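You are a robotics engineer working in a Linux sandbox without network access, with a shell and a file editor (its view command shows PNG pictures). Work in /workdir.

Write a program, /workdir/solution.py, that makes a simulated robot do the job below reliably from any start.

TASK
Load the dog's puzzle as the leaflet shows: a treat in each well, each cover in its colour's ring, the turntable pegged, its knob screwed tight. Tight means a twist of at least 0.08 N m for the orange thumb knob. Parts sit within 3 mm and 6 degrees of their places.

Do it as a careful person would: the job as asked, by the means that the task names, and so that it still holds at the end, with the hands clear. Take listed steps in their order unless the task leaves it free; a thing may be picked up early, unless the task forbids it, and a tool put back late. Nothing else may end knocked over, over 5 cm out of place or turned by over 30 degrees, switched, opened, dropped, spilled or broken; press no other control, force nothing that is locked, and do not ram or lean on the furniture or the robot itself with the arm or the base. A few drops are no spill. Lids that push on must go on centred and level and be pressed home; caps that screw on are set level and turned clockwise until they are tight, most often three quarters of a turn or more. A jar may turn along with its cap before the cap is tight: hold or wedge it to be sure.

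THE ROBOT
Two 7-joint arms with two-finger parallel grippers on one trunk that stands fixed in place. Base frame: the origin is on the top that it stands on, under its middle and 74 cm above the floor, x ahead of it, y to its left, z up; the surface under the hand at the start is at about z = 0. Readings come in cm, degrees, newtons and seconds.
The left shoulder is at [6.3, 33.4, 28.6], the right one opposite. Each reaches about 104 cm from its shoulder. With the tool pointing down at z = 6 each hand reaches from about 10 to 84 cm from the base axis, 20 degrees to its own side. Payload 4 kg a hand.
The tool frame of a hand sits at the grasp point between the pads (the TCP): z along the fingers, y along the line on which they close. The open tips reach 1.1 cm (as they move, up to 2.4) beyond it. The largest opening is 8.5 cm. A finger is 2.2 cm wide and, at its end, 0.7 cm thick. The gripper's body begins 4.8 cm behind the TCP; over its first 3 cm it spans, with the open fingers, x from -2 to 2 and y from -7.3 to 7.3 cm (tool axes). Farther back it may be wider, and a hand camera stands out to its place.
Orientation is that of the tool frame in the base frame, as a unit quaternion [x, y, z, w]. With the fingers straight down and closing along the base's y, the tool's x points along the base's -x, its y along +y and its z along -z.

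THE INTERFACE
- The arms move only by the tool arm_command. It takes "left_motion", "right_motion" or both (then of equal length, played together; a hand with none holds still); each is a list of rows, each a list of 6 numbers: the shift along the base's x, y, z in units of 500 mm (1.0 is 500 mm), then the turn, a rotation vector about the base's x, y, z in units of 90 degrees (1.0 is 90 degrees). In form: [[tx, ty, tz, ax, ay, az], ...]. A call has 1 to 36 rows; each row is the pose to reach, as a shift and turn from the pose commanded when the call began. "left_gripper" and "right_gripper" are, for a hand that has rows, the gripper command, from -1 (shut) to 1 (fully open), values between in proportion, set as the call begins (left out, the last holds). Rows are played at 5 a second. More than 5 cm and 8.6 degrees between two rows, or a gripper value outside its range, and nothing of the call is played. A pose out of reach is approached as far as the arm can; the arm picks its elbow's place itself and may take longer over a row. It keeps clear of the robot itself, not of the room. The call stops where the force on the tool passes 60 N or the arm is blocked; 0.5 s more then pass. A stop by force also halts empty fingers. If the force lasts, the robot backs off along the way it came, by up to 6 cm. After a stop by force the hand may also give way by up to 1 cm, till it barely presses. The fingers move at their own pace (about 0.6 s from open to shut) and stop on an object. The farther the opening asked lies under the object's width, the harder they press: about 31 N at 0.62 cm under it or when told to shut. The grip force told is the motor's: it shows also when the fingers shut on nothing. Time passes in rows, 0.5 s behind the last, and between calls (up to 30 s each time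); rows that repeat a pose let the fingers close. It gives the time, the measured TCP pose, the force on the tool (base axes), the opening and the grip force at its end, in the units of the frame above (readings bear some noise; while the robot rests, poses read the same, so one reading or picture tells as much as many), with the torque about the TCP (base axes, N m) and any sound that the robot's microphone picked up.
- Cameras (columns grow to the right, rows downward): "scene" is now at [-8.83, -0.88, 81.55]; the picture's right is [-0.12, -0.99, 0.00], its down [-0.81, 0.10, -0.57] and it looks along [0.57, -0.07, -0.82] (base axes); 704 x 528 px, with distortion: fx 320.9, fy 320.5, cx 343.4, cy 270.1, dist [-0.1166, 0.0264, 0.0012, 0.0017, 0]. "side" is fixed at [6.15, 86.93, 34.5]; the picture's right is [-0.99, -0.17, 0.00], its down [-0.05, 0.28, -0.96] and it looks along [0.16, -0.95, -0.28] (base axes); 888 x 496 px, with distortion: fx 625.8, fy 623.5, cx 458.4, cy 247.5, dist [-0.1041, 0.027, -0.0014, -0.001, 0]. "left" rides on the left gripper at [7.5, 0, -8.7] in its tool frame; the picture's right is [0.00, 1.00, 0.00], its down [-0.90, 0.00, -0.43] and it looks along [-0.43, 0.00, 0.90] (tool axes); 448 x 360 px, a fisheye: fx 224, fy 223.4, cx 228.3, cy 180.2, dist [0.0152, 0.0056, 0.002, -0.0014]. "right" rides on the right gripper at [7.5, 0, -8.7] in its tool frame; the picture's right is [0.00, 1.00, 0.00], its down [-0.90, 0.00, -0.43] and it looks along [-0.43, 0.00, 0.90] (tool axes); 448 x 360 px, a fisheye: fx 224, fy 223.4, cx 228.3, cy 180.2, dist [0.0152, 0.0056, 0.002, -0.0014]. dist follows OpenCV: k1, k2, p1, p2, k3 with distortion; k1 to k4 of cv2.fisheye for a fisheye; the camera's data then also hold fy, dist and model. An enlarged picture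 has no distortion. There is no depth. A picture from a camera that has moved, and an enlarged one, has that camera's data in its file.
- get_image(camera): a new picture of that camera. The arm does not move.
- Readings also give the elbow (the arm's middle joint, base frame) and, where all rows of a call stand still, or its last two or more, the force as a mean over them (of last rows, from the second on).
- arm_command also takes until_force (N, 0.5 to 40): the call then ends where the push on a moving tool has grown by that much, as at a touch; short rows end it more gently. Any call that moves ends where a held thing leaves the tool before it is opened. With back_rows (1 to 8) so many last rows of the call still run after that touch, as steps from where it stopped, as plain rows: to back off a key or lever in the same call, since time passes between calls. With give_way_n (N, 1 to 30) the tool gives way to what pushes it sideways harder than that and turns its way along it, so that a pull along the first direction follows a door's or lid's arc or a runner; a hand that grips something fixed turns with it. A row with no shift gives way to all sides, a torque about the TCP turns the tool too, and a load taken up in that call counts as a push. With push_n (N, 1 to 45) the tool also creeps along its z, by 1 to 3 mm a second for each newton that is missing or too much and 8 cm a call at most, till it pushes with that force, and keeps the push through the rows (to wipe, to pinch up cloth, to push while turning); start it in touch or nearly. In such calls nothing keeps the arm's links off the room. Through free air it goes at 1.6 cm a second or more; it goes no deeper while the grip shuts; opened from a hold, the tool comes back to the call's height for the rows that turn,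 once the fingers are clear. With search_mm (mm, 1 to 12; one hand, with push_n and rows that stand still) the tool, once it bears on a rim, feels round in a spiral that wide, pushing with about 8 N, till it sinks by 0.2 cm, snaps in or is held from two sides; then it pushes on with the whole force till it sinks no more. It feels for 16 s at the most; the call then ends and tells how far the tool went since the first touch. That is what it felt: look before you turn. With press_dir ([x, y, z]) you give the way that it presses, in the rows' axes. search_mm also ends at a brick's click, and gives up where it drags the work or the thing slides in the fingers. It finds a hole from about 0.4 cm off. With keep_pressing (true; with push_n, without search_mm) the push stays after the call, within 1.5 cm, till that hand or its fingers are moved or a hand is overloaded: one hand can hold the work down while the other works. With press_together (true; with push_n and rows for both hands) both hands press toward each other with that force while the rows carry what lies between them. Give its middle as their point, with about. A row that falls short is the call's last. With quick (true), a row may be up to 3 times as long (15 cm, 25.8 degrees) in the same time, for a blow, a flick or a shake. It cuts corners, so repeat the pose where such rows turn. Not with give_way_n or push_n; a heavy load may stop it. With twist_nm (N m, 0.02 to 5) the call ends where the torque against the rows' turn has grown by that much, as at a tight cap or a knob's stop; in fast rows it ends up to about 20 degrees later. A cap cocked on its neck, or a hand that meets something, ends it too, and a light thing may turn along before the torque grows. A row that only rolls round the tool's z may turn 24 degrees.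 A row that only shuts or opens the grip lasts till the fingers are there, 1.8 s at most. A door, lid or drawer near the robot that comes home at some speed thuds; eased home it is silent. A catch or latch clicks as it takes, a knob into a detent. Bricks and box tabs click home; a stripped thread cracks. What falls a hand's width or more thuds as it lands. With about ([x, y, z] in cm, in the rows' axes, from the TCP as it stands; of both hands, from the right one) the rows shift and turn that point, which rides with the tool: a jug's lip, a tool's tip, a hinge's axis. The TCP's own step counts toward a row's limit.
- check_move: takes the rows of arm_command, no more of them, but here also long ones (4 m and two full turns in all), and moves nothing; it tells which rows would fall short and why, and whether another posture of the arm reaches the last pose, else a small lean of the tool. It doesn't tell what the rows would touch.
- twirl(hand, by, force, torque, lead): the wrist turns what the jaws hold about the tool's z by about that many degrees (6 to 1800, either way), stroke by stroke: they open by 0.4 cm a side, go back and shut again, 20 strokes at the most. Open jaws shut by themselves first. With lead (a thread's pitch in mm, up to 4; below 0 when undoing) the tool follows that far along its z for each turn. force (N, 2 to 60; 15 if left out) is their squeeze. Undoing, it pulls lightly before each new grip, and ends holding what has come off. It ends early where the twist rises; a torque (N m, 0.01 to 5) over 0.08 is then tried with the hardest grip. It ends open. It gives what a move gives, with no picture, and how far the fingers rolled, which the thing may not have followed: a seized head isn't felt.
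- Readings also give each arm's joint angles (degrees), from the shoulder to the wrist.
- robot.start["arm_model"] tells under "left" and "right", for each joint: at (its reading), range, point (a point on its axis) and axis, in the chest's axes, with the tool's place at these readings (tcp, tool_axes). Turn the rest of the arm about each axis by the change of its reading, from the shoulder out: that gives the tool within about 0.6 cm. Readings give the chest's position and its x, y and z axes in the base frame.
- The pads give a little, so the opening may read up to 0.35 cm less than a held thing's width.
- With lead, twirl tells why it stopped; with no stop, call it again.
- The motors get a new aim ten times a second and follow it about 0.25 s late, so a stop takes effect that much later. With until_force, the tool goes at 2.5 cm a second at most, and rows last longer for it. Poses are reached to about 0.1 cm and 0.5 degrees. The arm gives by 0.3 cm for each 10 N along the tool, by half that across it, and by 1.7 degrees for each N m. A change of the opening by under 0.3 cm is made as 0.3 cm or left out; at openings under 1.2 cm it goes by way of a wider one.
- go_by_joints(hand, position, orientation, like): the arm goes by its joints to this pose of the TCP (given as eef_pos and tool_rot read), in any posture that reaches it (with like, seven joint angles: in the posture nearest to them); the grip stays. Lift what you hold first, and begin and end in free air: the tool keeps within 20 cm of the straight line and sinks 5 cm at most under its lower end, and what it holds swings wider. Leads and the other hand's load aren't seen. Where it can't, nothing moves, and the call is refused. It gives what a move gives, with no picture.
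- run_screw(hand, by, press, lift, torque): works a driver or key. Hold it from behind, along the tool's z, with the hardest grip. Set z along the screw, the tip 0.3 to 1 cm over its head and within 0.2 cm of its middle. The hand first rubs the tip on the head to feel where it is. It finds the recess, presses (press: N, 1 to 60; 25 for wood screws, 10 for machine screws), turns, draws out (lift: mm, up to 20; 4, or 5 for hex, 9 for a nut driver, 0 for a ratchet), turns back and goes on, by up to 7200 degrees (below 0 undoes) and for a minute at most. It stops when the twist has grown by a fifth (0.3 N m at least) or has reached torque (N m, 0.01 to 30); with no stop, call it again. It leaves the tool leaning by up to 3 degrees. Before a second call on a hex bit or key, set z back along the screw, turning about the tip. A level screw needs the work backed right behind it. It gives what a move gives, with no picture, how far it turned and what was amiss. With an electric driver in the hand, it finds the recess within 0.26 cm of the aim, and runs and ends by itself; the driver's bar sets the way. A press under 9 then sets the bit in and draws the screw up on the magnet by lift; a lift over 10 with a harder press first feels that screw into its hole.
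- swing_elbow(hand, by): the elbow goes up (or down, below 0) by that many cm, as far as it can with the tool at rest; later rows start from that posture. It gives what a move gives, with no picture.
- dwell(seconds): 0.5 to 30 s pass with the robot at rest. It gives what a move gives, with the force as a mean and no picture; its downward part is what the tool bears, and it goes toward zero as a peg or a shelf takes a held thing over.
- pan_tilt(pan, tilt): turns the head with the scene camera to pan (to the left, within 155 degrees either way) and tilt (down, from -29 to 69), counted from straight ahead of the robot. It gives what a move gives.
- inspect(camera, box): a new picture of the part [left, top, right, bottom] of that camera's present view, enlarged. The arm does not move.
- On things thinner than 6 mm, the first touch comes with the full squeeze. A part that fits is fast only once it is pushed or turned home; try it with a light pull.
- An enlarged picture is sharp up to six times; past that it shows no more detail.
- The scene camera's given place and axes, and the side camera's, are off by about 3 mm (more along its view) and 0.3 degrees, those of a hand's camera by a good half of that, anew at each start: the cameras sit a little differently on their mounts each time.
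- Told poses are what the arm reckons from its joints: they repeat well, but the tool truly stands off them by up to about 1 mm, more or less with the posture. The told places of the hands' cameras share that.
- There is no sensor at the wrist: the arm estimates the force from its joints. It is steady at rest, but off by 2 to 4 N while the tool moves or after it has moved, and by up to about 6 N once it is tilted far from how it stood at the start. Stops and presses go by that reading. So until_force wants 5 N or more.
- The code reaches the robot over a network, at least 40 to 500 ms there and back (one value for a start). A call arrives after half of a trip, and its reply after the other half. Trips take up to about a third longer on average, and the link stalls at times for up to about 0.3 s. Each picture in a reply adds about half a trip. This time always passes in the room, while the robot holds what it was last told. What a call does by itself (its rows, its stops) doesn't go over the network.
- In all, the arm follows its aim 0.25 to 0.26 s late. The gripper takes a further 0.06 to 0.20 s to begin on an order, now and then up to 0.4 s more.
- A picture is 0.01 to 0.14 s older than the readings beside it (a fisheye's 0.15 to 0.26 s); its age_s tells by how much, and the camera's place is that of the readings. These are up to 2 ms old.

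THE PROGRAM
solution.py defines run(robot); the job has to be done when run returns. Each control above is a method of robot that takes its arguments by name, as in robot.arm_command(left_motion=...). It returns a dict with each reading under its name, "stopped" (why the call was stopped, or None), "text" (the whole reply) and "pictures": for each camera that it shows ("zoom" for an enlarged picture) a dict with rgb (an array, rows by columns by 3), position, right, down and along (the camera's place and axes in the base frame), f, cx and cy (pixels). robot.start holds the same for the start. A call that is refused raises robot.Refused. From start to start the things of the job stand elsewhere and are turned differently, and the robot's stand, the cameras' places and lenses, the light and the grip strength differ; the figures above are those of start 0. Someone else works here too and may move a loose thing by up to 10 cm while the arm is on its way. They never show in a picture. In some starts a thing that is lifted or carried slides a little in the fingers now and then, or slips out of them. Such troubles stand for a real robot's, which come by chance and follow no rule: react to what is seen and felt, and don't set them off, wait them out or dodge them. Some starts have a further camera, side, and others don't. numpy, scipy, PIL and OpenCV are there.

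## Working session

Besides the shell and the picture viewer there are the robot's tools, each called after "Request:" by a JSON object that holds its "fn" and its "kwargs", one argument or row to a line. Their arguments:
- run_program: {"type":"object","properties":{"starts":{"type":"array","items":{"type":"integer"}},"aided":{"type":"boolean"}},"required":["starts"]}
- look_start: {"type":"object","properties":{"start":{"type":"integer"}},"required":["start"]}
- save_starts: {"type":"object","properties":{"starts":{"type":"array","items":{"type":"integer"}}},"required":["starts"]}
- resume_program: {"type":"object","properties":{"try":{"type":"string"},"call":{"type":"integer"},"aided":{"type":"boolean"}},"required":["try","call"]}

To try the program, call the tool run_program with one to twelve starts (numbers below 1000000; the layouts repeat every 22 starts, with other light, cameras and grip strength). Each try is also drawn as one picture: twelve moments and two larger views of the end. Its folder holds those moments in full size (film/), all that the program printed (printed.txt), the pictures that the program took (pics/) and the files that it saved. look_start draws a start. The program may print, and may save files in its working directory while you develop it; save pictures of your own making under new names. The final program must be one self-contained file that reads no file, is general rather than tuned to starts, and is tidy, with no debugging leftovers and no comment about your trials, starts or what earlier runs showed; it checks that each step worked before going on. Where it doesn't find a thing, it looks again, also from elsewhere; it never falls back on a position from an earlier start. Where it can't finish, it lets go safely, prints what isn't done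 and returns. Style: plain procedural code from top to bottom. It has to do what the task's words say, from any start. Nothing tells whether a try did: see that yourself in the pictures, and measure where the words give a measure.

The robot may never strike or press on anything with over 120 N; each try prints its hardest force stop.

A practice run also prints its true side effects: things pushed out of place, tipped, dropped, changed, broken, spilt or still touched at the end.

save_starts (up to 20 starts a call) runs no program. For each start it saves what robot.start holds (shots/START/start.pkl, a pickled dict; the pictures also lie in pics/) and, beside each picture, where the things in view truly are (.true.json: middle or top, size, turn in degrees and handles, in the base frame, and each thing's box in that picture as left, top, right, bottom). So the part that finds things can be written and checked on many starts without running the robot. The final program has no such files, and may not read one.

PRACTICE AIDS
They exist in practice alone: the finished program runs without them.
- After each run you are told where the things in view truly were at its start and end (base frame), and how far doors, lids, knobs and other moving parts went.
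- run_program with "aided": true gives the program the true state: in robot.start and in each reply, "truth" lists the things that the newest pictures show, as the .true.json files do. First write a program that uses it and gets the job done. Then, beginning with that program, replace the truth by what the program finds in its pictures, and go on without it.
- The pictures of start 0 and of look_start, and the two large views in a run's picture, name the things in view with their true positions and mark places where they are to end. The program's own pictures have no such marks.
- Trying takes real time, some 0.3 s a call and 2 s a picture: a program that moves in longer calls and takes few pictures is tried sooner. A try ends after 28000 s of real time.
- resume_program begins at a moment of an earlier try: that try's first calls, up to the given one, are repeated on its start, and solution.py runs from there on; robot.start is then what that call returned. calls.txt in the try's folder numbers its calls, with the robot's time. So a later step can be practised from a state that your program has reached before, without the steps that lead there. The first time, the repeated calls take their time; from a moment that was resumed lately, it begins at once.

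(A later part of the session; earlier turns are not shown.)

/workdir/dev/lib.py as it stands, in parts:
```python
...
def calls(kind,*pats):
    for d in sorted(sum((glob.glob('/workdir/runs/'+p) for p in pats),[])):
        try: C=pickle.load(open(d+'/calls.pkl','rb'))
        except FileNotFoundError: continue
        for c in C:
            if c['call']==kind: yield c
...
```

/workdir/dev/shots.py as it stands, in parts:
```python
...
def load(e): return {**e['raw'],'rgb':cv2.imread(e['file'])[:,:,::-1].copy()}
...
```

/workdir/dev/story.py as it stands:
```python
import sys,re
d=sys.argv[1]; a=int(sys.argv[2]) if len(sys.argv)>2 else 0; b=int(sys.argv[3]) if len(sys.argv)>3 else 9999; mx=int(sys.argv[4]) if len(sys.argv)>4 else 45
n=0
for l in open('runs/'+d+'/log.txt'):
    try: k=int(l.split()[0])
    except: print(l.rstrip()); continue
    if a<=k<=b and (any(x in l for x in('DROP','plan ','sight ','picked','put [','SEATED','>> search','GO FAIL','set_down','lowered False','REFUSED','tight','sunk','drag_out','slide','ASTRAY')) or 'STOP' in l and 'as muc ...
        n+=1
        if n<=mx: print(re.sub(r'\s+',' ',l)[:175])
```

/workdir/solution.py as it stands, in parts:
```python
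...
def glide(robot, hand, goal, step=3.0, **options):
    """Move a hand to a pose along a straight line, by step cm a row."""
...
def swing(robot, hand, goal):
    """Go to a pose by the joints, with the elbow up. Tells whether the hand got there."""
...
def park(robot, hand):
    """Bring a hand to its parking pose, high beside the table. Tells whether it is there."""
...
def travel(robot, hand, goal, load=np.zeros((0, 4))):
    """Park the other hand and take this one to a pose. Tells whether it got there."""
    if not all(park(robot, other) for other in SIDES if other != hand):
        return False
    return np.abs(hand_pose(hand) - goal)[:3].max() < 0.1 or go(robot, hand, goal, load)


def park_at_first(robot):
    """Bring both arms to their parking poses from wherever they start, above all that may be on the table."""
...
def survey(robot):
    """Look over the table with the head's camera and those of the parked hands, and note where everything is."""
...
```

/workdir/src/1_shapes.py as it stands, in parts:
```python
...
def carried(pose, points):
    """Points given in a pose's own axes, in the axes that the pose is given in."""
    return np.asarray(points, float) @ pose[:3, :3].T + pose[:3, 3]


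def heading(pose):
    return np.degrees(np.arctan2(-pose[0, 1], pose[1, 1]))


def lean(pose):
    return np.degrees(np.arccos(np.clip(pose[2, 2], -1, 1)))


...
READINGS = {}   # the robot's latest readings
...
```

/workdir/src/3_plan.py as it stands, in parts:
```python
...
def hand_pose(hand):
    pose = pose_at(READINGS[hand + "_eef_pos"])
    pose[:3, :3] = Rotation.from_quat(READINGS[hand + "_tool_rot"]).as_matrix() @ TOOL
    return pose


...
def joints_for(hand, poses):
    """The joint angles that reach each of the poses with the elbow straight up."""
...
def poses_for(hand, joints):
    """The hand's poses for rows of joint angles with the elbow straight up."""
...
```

```bash
cd /workdir && python3 dev/story.py 014_start17 335 9999 200 | grep -v -E "picked|sight" | cut -c1-140 | head -70; grep -c "" runs/014_start*/log.txt; grep -h -E "GO FAIL|REFUSED" runs/014_start*/log.txt | cut -c1-300
```

```text
335 384.5 sunk [18.50 0.00] <-0.03 -0.03 0.00 y1.1 l0.0> ERR [0.03, -0.04, -0.05] yaw 37.1 tilt 90 
335 384.5 plan turntable <21.28 37.22 0.00 y1.3 l0.0> -> [right <21.47 37.11 3.23 y-28.7 l8.0> None] 
358 412.5 !! DROP turntable at <24.73 28.31 14.00 y-1.5 l5.2> f 0.29 
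360 415.3 put [False <0.24 -0.00 -3.31 y29.5 l7.6>] 
361 416.7 !! ASTRAY turntable None 
361 416.7 >> search turntable 
380 429.3 plan turntable <23.61 27.23 1.67 y32.0 l13.6> -> [right <23.56 27.97 4.77 y76.8 l13.6> None] 
408 471.6 put [True <0.05 -0.01 -3.15 y-44.8 l0.5>] 
413 475.5 SEATED turntable <-0.06 -0.02 0.00 y-0.0 l0.0> ERR [0.01, 0.07, 0.02] yaw 0.1 tilt 0 
413 475.5 plan peg <55.19 43.87 0.00 y-0.0 l0.0> -> [left <55.19 43.87 5.40 y45.0 l0.0> None] 
429 498.7 !! DROP peg at <55.26 34.07 14.95 y34.4 l0.5> f 0.16 
431 501.4 put [False <-0.01 -0.01 -5.42 y-45.4 l0.3>] 
432 502.8 !! ASTRAY peg None 
432 502.8 >> search peg 
449 514.0 plan peg <52.66 32.19 1.10 y145.5 l90.0> -> [left <48.57 35.00 2.84 y145.5 l18.0> None] 
468 540.7 !! REFUSED go_by_joints it found no way there; nothing moved 
468 540.7 !! GO FAILED left <27.55 -0.53 14.45 y-159.3 l72.1> 
468 540.7 !! REFUSED go_by_joints it found no way there; nothing moved 
468 540.7 !! GO FAILED left <27.55 -0.53 14.45 y-159.3 l72.1> 
468 540.7 !! REFUSED go_by_joints it found no way there; nothing moved 
468 540.7 !! GO FAILED left <27.55 -0.53 14.45 y-159.3 l72.1> 
468 540.7 !! REFUSED go_by_joints it found no way there; nothing moved 
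468 540.7 !! GO FAILED left <27.55 -0.53 14.45 y-159.3 l72.1> 
468 540.7 put [False <-4.17 0.01 -3.17 y-0.1 l72.1>] 
468 540.7 >> set_down left peg <-4.17 0.01 -3.17 y-0.1 l72.1> [<40.00 -5.00 0.00 y-0.0 l0.0> <38.00 15.00 0.00 y-0.0 l0.0> <45.50 -13.50 0.0
468 540.7 !! REFUSED go_by_joints it found no way there; nothing moved 
468 540.7 !! GO FAILED left <39.23 16.22 14.45 y-135.0 l72.1> 
471 551.4 !! ASTRAY peg None 
471 551.4 >> search peg 
488 564.7 plan peg <52.67 32.14 1.10 y145.4 l90.0> -> [left <48.59 34.96 2.84 y145.4 l18.0> None] 
500 585.1 !! REFUSED go_by_joints it found no way there; nothing moved 
500 585.1 !! GO FAILED left <27.51 -0.54 14.48 y-159.2 l71.9> 
500 585.1 !! REFUSED go_by_joints it found no way there; nothing moved 
500 585.1 !! GO FAILED left <27.51 -0.54 14.48 y-159.2 l71.9> 
500 585.1 !! REFUSED go_by_joints it found no way there; nothing moved 
500 585.1 !! GO FAILED left <27.51 -0.54 14.48 y-159.2 l71.9> 
500 585.1 !! REFUSED go_by_joints it found no way there; nothing moved 
500 585.1 !! GO FAILED left <27.51 -0.54 14.48 y-159.2 l71.9> 
500 585.1 put [False <-4.20 0.00 -3.16 y-0.1 l71.9>] 
500 585.1 >> set_down left peg <-4.20 0.00 -3.16 y-0.1 l71.9> [<40.00 -5.00 0.00 y-0.0 l0.0> <38.00 15.00 0.00 y-0.0 l0.0> <45.50 -13.50 0.0
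500 585.1 !! REFUSED go_by_joints it found no way there; nothing moved 
500 585.1 !! GO FAILED left <39.20 16.20 14.48 y-135.0 l71.9> 
503 596.0 !! ASTRAY peg None 
503 596.0 >> search peg 
520 609.3 plan peg <52.65 32.00 1.10 y145.3 l90.0> -> [left <48.57 34.83 2.84 y145.3 l18.0> None] 
541 637.5 !! REFUSED go_by_joints it found no way there; nothing moved 
541 637.5 !! GO FAILED left <27.48 -0.56 14.41 y-159.3 l72.0> 
541 637.5 !! REFUSED go_by_joints it found no way there; nothing moved 
541 637.5 !! GO FAILED left <27.48 -0.56 14.41 y-159.3 l72.0> 
541 637.5 !! REFUSED go_by_joints it found no way there; nothing moved 
541 637.5 !! GO FAILED left <27.48 -0.56 14.41 y-159.3 l72.0> 
541 637.5 !! REFUSED go_by_joints it found no way there; nothing moved 
541 637.5 !! GO FAILED left <27.48 -0.56 14.41 y-159.3 l72.0> 
541 637.5 put [False <-4.16 0.00 -3.10 y-0.1 l72.0>] 
541 637.5 >> set_down left peg <-4.16 0.00 -3.10 y-0.1 l72.0> [<40.00 -5.00 0.00 y-0.0 l0.0> <38.00 15.00 0.00 y-0.0 l0.0> <45.50 -13.50 0.0
541 637.5 !! REFUSED go_by_joints it found no way there; nothing moved 
541 637.5 !! GO FAILED left <39.18 16.17 14.41 y-135.1 l72.0> 
544 648.2 !! ASTRAY peg None 
544 648.2 >> search peg 
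562 661.4 plan peg <53.17 32.22 1.10 y145.7 l90.0> -> [left <49.07 35.02 2.84 y145.7 l18.0> None] 
578 686.1 !! REFUSED go_by_joints it found no way there; nothing moved 
578 686.1 !! GO FAILED left <27.60 -0.52 14.43 y-159.2 l72.1> 
578 686.1 !! REFUSED go_by_joints it found no way there; nothing moved 
578 686.1 !! GO FAILED left <27.60 -0.52 14.43 y-159.2 l72.1> 
578 686.1 !! REFUSED go_by_joints it found no way there; nothing moved 
578 686.1 !! GO FAILED left <27.60 -0.52 14.43 y-159.2 l72.1> 
578 686.1 !! REFUSED go_by_joints it found no way there; nothing moved 
578 686.1 !! GO FAILED left <27.60 -0.52 14.43 y-159.2 l72.1> 
578 686.1 put [False <-4.14 0.02 -3.22 y-0.3 l72.1>] 
578 686.1 >> set_down left peg <-4.14 0.02 -3.22 y-0.3 l72.1> [<40.00 -5.00 0.00 y-0.0 l0.0> <38.00 15.00 0.00 y-0.0 l0.0> <45.50 -13.50 0.0
runs/014_start0/log.txt:1249
runs/014_start11/log.txt:1337
runs/014_start12/log.txt:1205
runs/014_start16/log.txt:1339
runs/014_start17/log.txt:2065
runs/014_start2/log.txt:1131
runs/014_start21/log.txt:1855
runs/014_start9/log.txt:1227
685  989.2 !! REFUSED go_by_joints it found no way there; nothing moved
685  989.2 !! GO FAILED left <10.17 -12.02 10.60 y2.8 l41.1>
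714 1025.4 !! REFUSED go_by_joints it found no way there; nothing moved
714 1025.4 !! GO FAILED left <10.61 -12.18 10.75 y-2.5 l38.7>
737 1056.1 !! REFUSED go_by_joints it found no way there; nothing moved
737 1056.1 !! GO FAILED left <10.33 -12.67 10.64 y2.3 l40.1>
786 1155.4 !! GO FAILED right <32.00 -32.00 62.00 y0.0 l30.0>
468  540.7 !! REFUSED go_by_joints it found no way there; nothing moved
468  540.7 !! GO FAILED left <27.55 -0.53 14.45 y-159.3 l72.1>
468  540.7 !! REFUSED go_by_joints it found no way there; nothing moved
468  540.7 !! GO FAILED left <27.55 -0.53 14.45 y-159.3 l72.1>
468  540.7 !! REFUSED go_by_joints it found no way there; nothing moved
468  540.7 !! GO FAILED left <27.55 -0.53 14.45 y-159.3 l72.1>
468  540.7 !! REFUSED go_by_joints it found no way there; nothing moved
468  540.7 !! GO FAILED left <27.55 -0.53 14.45 y-159.3 l72.1>
468  540.7 !! REFUSED go_by_joints it found no way there; nothing moved
468  540.7 !! GO FAILED left <39.23 16.22 14.45 y-135.0 l72.1>
500  585.1 !! REFUSED go_by_joints it found no way there; nothing moved
500  585.1 !! GO FAILED left <27.51 -0.54 14.48 y-159.2 l71.9>
500  585.1 !! REFUSED go_by_joints it found no way there; nothing moved
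500  585.1 !! GO FAILED left <27.51 -0.54 14.48 y-159.2 l71.9>
500  585.1 !! REFUSED go_by_joints it found no way there; nothing moved
500  585.1 !! GO FAILED left <27.51 -0.54 14.48 y-159.2 l71.9>
500  585.1 !! REFUSED go_by_joints it found no way there; nothing moved
500  585.1 !! GO FAILED left <27.51 -0.54 14.48 y-159.2 l71.9>
500  585.1 !! REFUSED go_by_joints it found no way there; nothing moved
500  585.1 !! GO FAILED left <39.20 16.20 14.48 y-135.0 l71.9>
541  637.5 !! REFUSED go_by_joints it found no way there; nothing moved
541  637.5 !! GO FAILED left <27.48 -0.56 14.41 y-159.3 l72.0>
541  637.5 !! REFUSED go_by_joints it found no way there; nothing moved
541  637.5 !! GO FAILED left <27.48 -0.56 14.41 y-159.3 l72.0>
541  637.5 !! REFUSED go_by_joints it found no way there; nothing moved
541  637.5 !! GO FAILED left <27.48 -0.56 14.41 y-159.3 l72.0>
541  637.5 !! REFUSED go_by_joints it found no way there; nothing moved
541  637.5 !! GO FAILED left <27.48 -0.56 14.41 y-159.3 l72.0>
541  637.5 !! REFUSED go_by_joints it found no way there; nothing moved
541  637.5 !! GO FAILED left <39.18 16.17 14.41 y-135.1 l72.0>
578  686.1 !! REFUSED go_by_joints it found no way there; nothing moved
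578  686.1 !! GO FAILED left <27.60 -0.52 14.43 y-159.2 l72.1>
578  686.1 !! REFUSED go_by_joints it found no way there; nothing moved
578  686.1 !! GO FAILED left <27.60 -0.52 14.43 y-159.2 l72.1>
578  686.1 !! REFUSED go_by_joints it found no way there; nothing moved
578  686.1 !! GO FAILED left <27.60 -0.52 14.43 y-159.2 l72.1>
578  686.1 !! REFUSED go_by_joints it found no way there; nothing moved
578  686.1 !! GO FAILED left <27.60 -0.52 14.43 y-159.2 l72.1>
578  686.1 !! REFUSED go_by_joints it found no way there; nothing moved
578  686.1 !! GO FAILED left <39.28 16.26 14.43 y-135.0 l72.1>
612  732.9 !! REFUSED go_by_joints it found no way there; nothing moved
612  732.9 !! GO FAILED left <27.54 -0.52 14.47 y-159.0 l72.0>
612  732.9 !! REFUSED go_by_joints it found no way there; nothing moved
612  732.9 !! GO FAILED left <27.54 -0.52 14.47 y-159.0 l72.0>
612  732.9 !! REFUSED go_by_joints it found no way there; nothing moved
612  732.9 !! GO FAILED left <27.54 -0.52 14.47 y-159.0 l72.0>
612  732.9 !! REFUSED go_by_joints it found no way there; nothing moved
612  732.9 !! GO FAILED left <27.54 -0.52 14.47 y-159.0 l72.0>
612  732.9 !! REFUSED go_by_joints it found no way there; nothing moved
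612  732.9 !! GO FAILED left <39.21 16.23 14.47 y-134.7 l72.0>
651  784.7 !! REFUSED go_by_joints it found no way there; nothing moved
651  784.7 !! GO FAILED left <27.57 -0.51 14.45 y-159.3 l72.1>
651  784.7 !! REFUSED go_by_joints it found no way there; nothing moved
651  784.7 !! GO FAILED left <27.57 -0.51 14.45 y-159.3 l72.1>
651  784.7 !! REFUSED go_by_joints it found no way there; nothing moved
651  784.7 !! GO FAILED left <27.57 -0.51 14.45 y-159.3 l72.1>
651  784.7 !! REFUSED go_by_joints it found no way there; nothing moved
651  784.7 !! GO FAILED left <27.57 -0.51 14.45 y-159.3 l72.1>
651  784.7 !! REFUSED go_by_joints it found no way there; nothing moved
651  784.7 !! GO FAILED left <39.24 16.25 14.45 y-135.1 l72.1>
688  834.4 !! REFUSED go_by_joints it found no way there; nothing moved
688  834.4 !! GO FAILED left <27.53 -0.54 14.46 y-159.5 l72.1>
688  834.4 !! REFUSED go_by_joints it found no way there; nothing moved
688  834.4 !! GO FAILED left <27.53 -0.54 14.46 y-159.5 l72.1>
688  834.4 !! REFUSED go_by_joints it found no way there; nothing moved
688  834.4 !! GO FAILED left <27.53 -0.54 14.46 y-159.5 l72.1>
688  834.4 !! REFUSED go_by_joints it found no way there; nothing moved
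688  834.4 !! GO FAILED left <27.53 -0.54 14.46 y-159.5 l72.1>
688  834.4 !! REFUSED go_by_joints it found no way there; nothing moved
688  834.4 !! GO FAILED left <39.21 16.21 14.46 y-135.3 l72.1>
1079 1498.1 !! REFUSED go_by_joints it found no way there; nothing moved
1079 1498.1 !! GO FAILED right <26.60 10.79 12.58 y170.4 l64.0>
1153 1594.4 !! REFUSED go_by_joints it found no way there; nothing moved
1153 1594.4 !! GO FAILED right <14.07 10.93 12.83 y155.5 l56.1>
1153 1594.4 !! REFUSED go_by_joints it found no way there; nothing moved
1153 1594.4 !! GO FAILED right <14.07 10.93 12.83 y155.5 l56.1>
1153 1594.4 !! REFUSED go_by_joints it found no way there; nothing moved
1153 1594.4 !! GO FAILED right <14.07 10.93 12.83 y155.5 l56.1>
1153 1594.4 !! REFUSED go_by_joints it found no way there; nothing moved
1153 1594.4 !! GO FAILED right <14.07 10.93 12.83 y155.5 l56.1>
1069 1762.0 !! REFUSED go_by_joints it found no way there; nothing moved
1069 1762.0 !! GO FAILED right <34.56 -28.14 12.21 y56.3 l79.9>
1069 1762.0 !! REFUSED go_by_joints it found no way there; nothing moved
1069 1762.0 !! GO FAILED right <34.56 -28.14 12.21 y56.3 l79.9>
1069 1762.0 !! REFUSED go_by_joints it found no way there; nothing moved
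1069 1762.0 !! GO FAILED right <34.56 -28.14 12.21 y56.3 l79.9>
1069 1762.0 !! REFUSED go_by_joints it found no way there; nothing moved
1069 1762.0 !! GO FAILED right <34.56 -28.14 12.21 y56.3 l79.9>
```

```bash
cd /workdir && cat > /tmp/a.py <<'E'
exec(open('/workdir/dev/lib.py').read())
rows=[]
for d in sorted(glob.glob('/workdir/runs/01[2-4]*')):
    try: s,rec=pickle.load(open(d+'/rec.pkl','rb'))
    except Exception: continue
    R=dict(s); seen=set()
    for i,(n,k,r) in enumerate(rec):
        if n=='go_by_joints' and i>6:
            READINGS.update(R); h=k['hand']
            a=joints_for(h,hand_pose(h)[None])[0]; b=np.array(k['like'])
            P=poses_for(h,np.linspace(a,b,40)); p=P[:,:3,3]
            sink=min(p[0,2],p[-1,2])-p[:,2].min()
            u=p[-1]-p[0]; t=np.clip((p-p[0])@u/max(u@u,1e-9),0,1); dev=np.linalg.norm(p-p[0]-t[:,None]*u,axis=1).max()
            ref=isinstance(r,str)
            key=(ref,tuple(np.round(b/5)))
            if key not in seen:
                seen.add(key); rows.append((ref,sink,dev,d[-11:],i,h,np.round(R[h+'_joint angles']),np.round(b),lean(P[-1])))
        if not isinstance(r,str): R.update(r)
for r in rows:
    if r[0]: print('REF %.1f %.1f'%r[1:3],*r[3:8],'%.0f'%r[8])
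ok=[r for r in rows if not r[0]]
print(len(ok))
for r in sorted(ok,key=lambda r:-r[1])[:8]: print('ok %.1f %.1f'%r[1:3],*r[3:8],'%.0f'%r[8])
for r in sorted(ok,key=lambda r:-r[2])[:5]: print('ok %.1f %.1f'%r[1:3],*r[3:8],'%.0f'%r[8])
for r in sorted(ok,key=lambda r:-r[8])[:12]: print('ok %.1f %.1f'%r[1:3],*r[3:8],'%.0f'%r[8])
E
python3 /tmp/a.py
```

```text
REF 0.0 10.1 /013_start0 690 left [ 14.  14.  -3. 128.   2.  37. -54.] [  5. -19.   0.  68.   3. 100.  -4.] 30
REF 0.0 3.9 /013_start0 780 left [ 60.  38.  -0. 100.  42.  75. -46.] [105.  46.   0.  88.  54.  81.  38.] 58
REF 0.0 2.4 013_start11 296 left [108.  33.   3.  34.   5. 117.  53.] [107.  63.   0.  34.   6.  88.  52.] 8
REF 0.0 2.5 013_start11 298 left [108.  33.   3.  34.   5. 117.  53.] [106.  52.   0.  59.   5.  63. 141.] 8
REF 0.0 2.3 013_start11 300 left [108.  33.   3.  34.   5. 117.  53.] [104.  58.   0.  46.   0.  76. -34.] 0
REF 0.0 2.4 013_start11 304 left [108.  33.   3.  34.   5. 117.  53.] [ 107.   63.    0.   34.    6.   88. -128.] 8
REF 0.0 2.4 013_start16 265 left [106.  35.  -3.  31.  10. 116.  76.] [107.  65.   0.  31.   8.  86.  76.] 8
REF 0.0 2.5 013_start16 267 left [106.  35.  -3.  31.  10. 116.  76.] [ 110.   68.    0.   25.   15.   91. -107.] 16
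REF 0.0 2.3 013_start16 271 left [106.  35.  -3.  31.  10. 116.  76.] [103.  62.   0.  36.   0.  82.  -9.] 0
REF 0.0 2.4 013_start16 328 left [106.  32.  -2.  37.  10. 111.  87.] [107.  62.   0.  37.   8.  81.  88.] 8
REF 0.0 2.4 013_start16 330 left [106.  32.  -2.  37.  10. 111.  87.] [110.  63.   0.  37.  16.  82. -97.] 16
REF 0.0 2.3 013_start16 334 left [106.  32.  -2.  37.  10. 111.  87.] [103.  62.   0.  37.   0.  81.   3.] 0
REF 0.0 2.2 013_start16 338 left [106.  32.  -2.  37.  10. 111.  87.] [123.  74.   0.  28.  45.  94.  70.] 48
REF 0.0 4.9 014_start11 685 left [ 55.  16.  -1.  77.  18.  88. -62.] [ 106.   49.    0.   86.   33.   75. -121.] 41
REF 0.0 4.9 014_start11 715 left [ 55.  14.  -0.  78.  18.  86. -59.] [ 105.   47.    0.   87.   33.   73. -115.] 39
REF 2.4 6.3 014_start17 468 left [ -10.   26.    3.  120.  -34.   26. -104.] [ 25.  60.   0.  86. -44.  97. 156.] 72
REF 2.5 4.4 014_start17 472 left [ -10.   26.    3.  120.  -34.   26. -104.] [ -4.  60.   0.  86. -39.  99. 158.] 72
REF 4.1 5.9 014_start17 1114 right [ 73.  66.  -0.  32.  25. 114.  36.] [ 39.  59.   0.  66. -43. 105. 145.] 65
REF 0.0 0.4 014_start17 1189 right [105.  43.  -1.  80.  40. 101.  33.] [106.  55.   0.  80.  39.  89.  33.] 56
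REF 0.8 1.5 014_start21 1069 right [ -9.  22.  -0. 138. -58.  47. -36.] [ -60.   61.    0.  142.  -71.   75. -153.] 83
REF 0.5 2.2 014_start21 1070 right [ -9.  22.  -0. 138. -58.  47. -36.] [ -60.   67.    0.  142.  -71.   69. -153.] 80
1143
ok 8.9 10.6 014_start16 502 right [ 60.  51.  -3.  39. -17.  61.  38.] [86. 35.  0. 88. 51. 94. 38.] 61
ok 7.2 13.9 014_start21 949 left [ 63.  49.   1.  74.  52.  31. -76.] [ 32.  54.   0.  63. -24. 107. -27.] 50
ok 6.8 10.9 /013_start9 69 left [ 56.  71.  -4.  29. -35.  91. -74.] [ 87.  45.   0.  89.  63.  31. -97.] 40
ok 6.3 12.7 014_start16 824 left [59. 57.  0. 62. 40. 91. 47.] [ 19.  37.   0.  98. -59.  61. 107.] 48
ok 3.9 4.0 014_start16 518 right [99. 31.  2. 89. 51. 97. 38.] [51. 37.  0. 48.  0. 95. 39.] 0
ok 2.5 3.3 014_start17 785 left [ 15.  48.  -2. 114. -59.  72. -18.] [ -4.  17.   0. 126.   0.  37. -86.] 0
ok 2.4 3.5 014_start17 1115 right [ 73.  66.  -0.  32.  25. 114.  36.] [ 39.  65.   0.  66. -43.  99. 145.] 64
ok 2.0 2.3 /013_start9 63 left [ 76.  61.  -2.  38.   6.  74. -37.] [ 57.  71.   0.  30. -39.  90. -72.] 40
ok 0.0 18.5 014_start11 409 right [  5. -19.  -0.  68.   3. 100.  -4.] [ 61.  68.   0.  23.   0.  89. -10.] 0
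ok 0.0 16.8 /013_start0 597 left [  6. -19.   0.  68.   3. 100.  -4.] [ 56.  64.   0.  33.   0.  84. -11.] 0
ok 0.0 16.7 /013_start0 729 right [  6. -18.   1.  68.   2. 100.  -4.] [ 52.  59.   0.  69. -73.  42.  89.] 52
ok 0.0 16.4 /014_start2 469 right [  6. -18.   0.  68.   3. 101.  -5.] [53. 65.  0. 30.  0. 85. 52.] 0
ok 0.0 16.4 /014_start2 503 right [  6. -18.   0.  68.   3. 101.  -4.] [58. 59.  0. 43.  0. 78.  2.] 0
ok 0.0 3.0 014_start21 765 right [ -8.  43.  -0.  97. -29.  78.  59.] [-43.  37.   0. 131. -34.  75.  -4.] 65
ok 0.0 0.1 014_start21 766 right [-43.  37.   1. 131. -34.  75.  -3.] [-43.  43.   0. 131. -34.  69.  -4.] 64
ok 2.4 3.5 014_start17 1115 right [ 73.  66.  -0.  32.  25. 114.  36.] [ 39.  65.   0.  66. -43.  99. 145.] 64
ok 1.1 5.9 014_start17 771 left [-18.  26.  -0. 125. -60.  23. 108.] [ 16.  46.   0. 115. -60.  72. -19.] 64
ok 0.0 0.1 014_start16 868 right [ 20.  54.  -1.  84. -40.  86. -31.] [ 14.  53.   0.  97. -51.  80. -26.] 62
ok 0.0 1.2 014_start16 517 right [97. 52. -1. 88. 52. 78. 37.] [98. 31.  0. 89. 51. 98. 37.] 62
ok 8.9 10.6 014_start16 502 right [ 60.  51.  -3.  39. -17.  61.  38.] [86. 35.  0. 88. 51. 94. 38.] 61
ok 1.1 2.9 014_start11 662 left [56. 62. -1. 51. 11. 98. 17.] [ 55.  61.   0.  70. -38.  97. 130.] 59
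ok 1.5 2.1 /014_start2 751 right [  2.  42.   1.  98. -26.  66. -30.] [  46.   67.    0.   54.   32.  110. -131.] 59
ok 0.0 0.9 014_start17 1193 right [105.  43.  -1.  80.  40. 101.  33.] [ 94.  28.   0.  80.  39. 116.  33.] 58
ok 0.0 1.6 014_start17 1188 right [63. 34. -1. 96. -7. 80. 70.] [106.  43.   0.  80.  39. 101.  33.] 58
ok 0.0 2.4 014_start17 1194 right [ 95.  28.   3.  80.  39. 115.  34.] [ 50.  44.   0.  70.  35. 112.  32.] 57
```

```bash
cd /workdir && python3 - <<'E'
import pickle
s=pickle.load(open('shots/0/start.pkl','rb'))
for j in s['arm_model']['left']['joints'] if 'joints' in s['arm_model']['left'] else s['arm_model']['left']: print(j)
E
cat > dev/exp_ref.py <<'E'

CASES={17:[('left',[-10,26,0,120,-34,26,-104],[25,60,0,86,-44,97,156]),('right',[105,43,0,80,40,101,33],[106,55,0,80,39,89,33]),('right',[-9,22,0,138,-58,47,-36],[-60,61,0,142,-71,75,-153]),
 ('left',[55,16,0,77,18,88,-62],[106,49,0,86,33,75,-121]),('left',[108,33,0,34,5,117,53],[107,60,0,34,6,91,52]),('right',[73,66,0,32,25,114,36],[39,59,0,66,-43,105,145])]}
def run(robot):
    READINGS.update(robot.start); park_at_first(robot); survey(robot)
    for h,a,b in CASES[17]:
        A,B=poses_for(h,np.array([a,b],float))
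        print('CASE',h,a,b,'travel',travel(robot,h,A),np.round(READINGS[h+'_joint angles']).tolist())
        ok=swing(robot,h,B); print(' direct',ok)
        if not ok:
            J=np.linspace(a,b,7)[1:]; P=poses_for(h,J)
            for k,p in enumerate(P):
                ok=swing(robot,h,p)
                if not ok: break
            print(' pieces',k,ok,np.round(READINGS[h+'_joint angles']).tolist())
            if not ok:
                now=hand_pose(h); row=np.r_[(B-now)[:3,3]/50,Rotation.from_matrix(B[:3,:3]@now[:3,:3].T).as_rotvec(degrees=True)/90]
                print(' check',robot.check_move(**{h+'_motion':[row.tolist()]})['text'][:400])
                for p in P[k:]: st=glide(robot,h,p)
                print(' rows',st,np.round((hand_pose(h)-B)[:3,3],1).tolist(),np.round(READINGS[h+'_joint angles']).tolist())
        print(' park',park(robot,h))
E
cat src/[0-9]_*.py dev/exp_ref.py > solution.py
```

```text
at
range
point
axis
slides
tcp
tool_axes
```

Request:
{"fn": "run_program", "kwargs": {
  "starts": [17],
  "aided": true
}}

```text
start 17: the program ran to its end; ended at 166 s after 91 calls; force stops 0; side effects: none; picture: runs/015_start17/film.png
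truly, at the start (base frame, cm): puzzle board middle [21.3, 5.2, 3.2], turned 96.0 degrees; dog treat middle [23.8, -18.3, 1.3], turned -89.0 degrees; dog treat middle [23.4, -23.5, 1.3], turned -109.0 degrees; dog treat middle [22.4, -28.6, 1.3], turned -77.0 degrees; dog treat middle [18.4, -20.1, 1.3], turned -102.0 degrees; dog treat middle [17.6, -25.5, 1.3], turned -83.0 degrees; red puzzle cover middle [38.6, -21.3, 1.9], turned 154.0 degrees; yellow puzzle cover middle [47.6, 53.4, 1.9], turned 15.0 degrees; green puzzle cover middle [43.4, 5.5, 1.9], turned 161.0 degrees; puzzle turntable middle [21.7, 37.2, 1.0], turned 2.0 degrees; locking peg middle [55.7, 44.2, 2.6], turned 51.0 degrees; orange thumb knob middle [37.7, 35.6, 0.9], turned -144.0 degrees; leaflet middle [63.3, 3.7, 13.3], turned -86.0 degrees; treat tray middle [20.6, -23.1, 0.4], turned -97.0 degrees; peg stand middle [37.0, 47.5, 1.5], turned -90.0 degrees
truly, at the end (base frame, cm): puzzle board middle [21.3, 5.2, 3.2], turned 96.0 degrees; dog treat middle [23.8, -18.3, 1.3], turned -89.0 degrees; dog treat middle [23.4, -23.5, 1.3], turned -109.0 degrees; dog treat middle [22.4, -28.6, 1.3], turned -77.0 degrees; dog treat middle [18.4, -20.1, 1.3], turned -102.0 degrees; dog treat middle [17.6, -25.5, 1.3], turned -83.0 degrees; red puzzle cover middle [38.6, -21.3, 1.9], turned 154.0 degrees; yellow puzzle cover middle [47.6, 53.4, 1.9], turned 15.0 degrees; green puzzle cover middle [43.4, 5.5, 1.9], turned 161.0 degrees; puzzle turntable middle [21.7, 37.2, 1.0], turned 2.0 degrees; locking peg middle [55.7, 44.2, 2.6], turned 51.0 degrees; orange thumb knob middle [37.7, 35.6, 0.9], turned -144.0 degrees
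CASE left [-10, 26, 0, 120, -34, 26, -104] [25, 60, 0, 86, -44, 97, 156] travel True [-9.0, 26.0, 2.0, 120.0, -36.0, 26.0, -101.0]
 direct True
 park True
CASE right [105, 43, 0, 80, 40, 101, 33] [106, 55, 0, 80, 39, 89, 33] travel True [104.0, 43.0, -1.0, 80.0, 40.0, 101.0, 33.0]
 direct False
 pieces 0 False [104.0, 43.0, -1.0, 80.0, 40.0, 101.0, 33.0]
 check every row is in reach
 rows None [-0.1, 0.0, -0.0] [101.0, 56.0, -9.0, 80.0, 44.0, 93.0, 29.0]
 park True
CASE right [-9, 22, 0, 138, -58, 47, -36] [-60, 61, 0, 142, -71, 75, -153] travel True [-9.0, 22.0, 1.0, 138.0, -58.0, 48.0, -35.0]
 direct False
 pieces 2 False [-34.0, 40.0, -1.0, 140.0, -64.0, 60.0, -94.0]
 check every row is in reach
 rows stopped in row 2 (right hand): the arm was blocked (upper arm on something outside); the commanded pose is now the measured one [-4.3, 8.8, -1.4] [-34.0, 40.0, 0.0, 140.0, -64.0, 63.0, -100.0]
 park True
CASE left [55, 16, 0, 77, 18, 88, -62] [106, 49, 0, 86, 33, 75, -121] travel True [53.0, 16.0, -2.0, 77.0, 18.0, 88.0, -62.0]
 direct False
 pieces 5 False [98.0, 44.0, 0.0, 84.0, 30.0, 77.0, -111.0]
 check every row is in reach
 rows None [0.1, -0.1, 0.0] [101.0, 50.0, -8.0, 86.0, 38.0, 78.0, -125.0]
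 park True
CASE left [108, 33, 0, 34, 5, 117, 53] [107, 60, 0, 34, 6, 91, 52] travel True [107.0, 33.0, -2.0, 33.0, 6.0, 118.0, 52.0]
 direct False
 pieces 2 False [107.0, 42.0, -3.0, 34.0, 7.0, 109.0, 52.0]
 check left hand would fall short: row 1 (row 1: the arm would meet the other arm; short by 21.2 cm and 1.0 degrees; another posture of the arm reaches the last pose)
 rows None [1.4, 8.6, 19.5] [107.0, 42.0, -3.0, 34.0, 7.0, 108.0, 52.0]
 park True
CASE right [73, 66, 0, 32, 25, 114, 36] [39, 59, 0, 66, -43, 105, 145] travel True [72.0, 66.0, -2.0, 32.0, 27.0, 114.0, 36.0]
 direct True
 park True
```

```bash
cd /workdir; cat > /tmp/a.py <<'E'
exec(open('/workdir/dev/lib.py').read())
out=[]
for d in sorted(glob.glob('/workdir/runs/01[2-4]*')):
    try: s,rec=pickle.load(open(d+'/rec.pkl','rb')); C=pickle.load(open(d+'/calls.pkl','rb'))
    except Exception: continue
    cor=[c for c in C if 'corner' in c['state']['FIXTURES']][0]['state']['FIXTURES']['corner']
    E=[]
    for i,(n,k,r) in enumerate(rec):
        if not isinstance(r,str) and 'right_elbow' in r and i>8:
            e=carried(np.linalg.inv(cor),np.array(r['right_elbow'])); E.append((e[1],r['right_elbow'][2],i,r['right_joint angles'][0],r['right_joint angles'][1]))
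    m=min(E); print(d[-11:],'corner',cor[:2,3],'%.1f'%heading(cor),'min elbow-wall %.1f z %.1f call %d q %.0f %.0f'%m)
    if d.endswith('014_start17'): print('   blocked at',carried(np.linalg.inv(cor),(28.4,-48.1,60.8)))
E
python3 /tmp/a.py
```

```text
/012_start1 corner [ 76.  -43.5] -0.0 min elbow-wall 8.6 z 68.5 call 400 q 6 -19
012_start20 corner [ 75.84 -53.59] -0.6 min elbow-wall 18.0 z 68.4 call 443 q 5 -19
/012_start7 corner [ 74.94 -53.45] -0.6 min elbow-wall 17.6 z 68.5 call 305 q 6 -19
/012_start8 corner [ 76.91 -58.38] 0.3 min elbow-wall 24.0 z 68.5 call 53 q 5 -19
/013_start0 corner [ 75.93 -73.09] -0.3 min elbow-wall 19.7 z 63.7 call 838 q -59 33
013_start11 corner [ 75.49 -43.3 ] -0.4 min elbow-wall 8.0 z 68.5 call 266 q 5 -18
013_start12 corner [ 76.  -63.5] -0.0 min elbow-wall 26.4 z 64.1 call 240 q -9 32
013_start16 corner [ 75.49 -53.44] -0.3 min elbow-wall 18.2 z 68.4 call 150 q 5 -19
013_start17 corner [ 76. -53.] -0.0 min elbow-wall 18.1 z 68.5 call 495 q 6 -18
/013_start2 corner [ 75.29 -43.63] -0.8 min elbow-wall 7.6 z 68.5 call 223 q 6 -18
013_start21 corner [ 76.41 -73.17] -0.3 min elbow-wall 21.0 z 59.5 call 69 q -40 43
/013_start9 corner [ 70.94 -63.68] -0.3 min elbow-wall 14.3 z 66.5 call 342 q -61 26
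/014_start0 corner [ 76. -73.] -0.0 min elbow-wall 25.6 z 64.3 call 232 q -39 32
014_start11 corner [ 75.78 -43.26] -0.3 min elbow-wall 4.4 z 69.8 call 787 q 38 -11
014_start12 corner [ 76.  -63.5] -0.0 min elbow-wall 26.1 z 64.0 call 216 q -10 33
014_start16 corner [ 76. -53.] -0.0 min elbow-wall 17.9 z 68.4 call 398 q 6 -19
014_start17 corner [ 75.91 -53.21] -0.3 min elbow-wall 17.8 z 68.4 call 751 q 6 -19
   blocked at [-47.54   4.87  60.8 ]
/014_start2 corner [ 75.34 -43.66] -0.8 min elbow-wall 7.3 z 68.5 call 806 q 7 -19
014_start21 corner [ 75.68 -73.44] -0.7 min elbow-wall 14.6 z 51.4 call 775 q -45 57
/014_start9 corner [ 71.5 -63.5] -0.0 min elbow-wall 23.6 z 61.0 call 238 q -14 40
```

```bash
cd /workdir && awk '$1>=775' runs/014_start11/log.txt | grep -v -E "survey|fit" | sed -E 's/ +/ /g' | cut -c1-300; grep -h "STOP" runs/01[2-4]*/log.txt | grep -v -E "as much|twist|sank" | sed -E 's/ +/ /g' | cut -c1-250
```

```text
775 1118.3 . go_ l [28.42 41.74 44.66] w 8.53 F [0.30 -2.60 1.60] [-30, -10, 1, 90, -8, 100, -17] 
776 1121.6 . go_ l [32.01 31.96 62.06] w 8.53 F [1.60 -3.90 2.40] [5, -19, 0, 68, 3, 100, -4] 
777 1124.0 . go_ r [38.01 -8.02 34.01] w 8.53 F [-0.20 -1.40 -0.40] [37, 13, -1, 86, 0, 81, -138] 
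781 1132.6 . go_ r [22.03 -5.03 33.98] w 8.53 F [-0.70 1.10 -0.50] [68, -4, -4, 106, 14, 71, 114] 
785 1148.4 . go_ r [33.58 -16.39 48.34] w 8.53 F [-0.40 1.40 -1.80] [38, -11, -1, 87, 8, 86, 55] 
786 1153.5 . go_ r [34.70 -20.27 51.65] w 8.53 F [-0.70 0.70 -0.80] [32, -13, 1, 83, 7, 90, 40] STOP stopped (right hand): the arm was blocked; the commanded pose is now the measured one 
786 1155.4 !! GO FAILED right <32.00 -32.00 62.00 y0.0 l30.0>
787 1155.4 . go_ r [32.00 -31.97 62.01] w 8.53 F [0.00 2.20 -1.30] [7, -19, 1, 68, 3, 100, -4] 
247 316.0 . arm r [22.51 35.54 12.74] w 0.07 F [-0.10 -1.70 -1.60] [76, 68, -2, 24, 2, 88, -17] STOP stopped in row 7 (right hand): the held thing left the tool; the commanded pose is now the measured one 
465 673.0 . go_ l [51.70 12.99 15.03] w 0.00 F [0.10 1.90 -3.30] [23, 34, 0, 89, 0, 57, -28] STOP stopped (left hand): the held thing left the tool; the commanded pose is now the measured one 
786 1153.5 . go_ r [34.70 -20.27 51.65] w 8.53 F [-0.70 0.70 -0.80] [32, -13, 1, 83, 7, 90, 40] STOP stopped (right hand): the arm was blocked; the commanded pose is now the measured one 
389 432.1 . arm r [30.49 13.92 12.62] w 0.00 F [-3.60 0.60 0.80] [64, 49, -2, 66, 5, 78, -2] STOP stopped in row 6 (right hand): the held thing left the tool; the commanded pose is now the measured one 
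```

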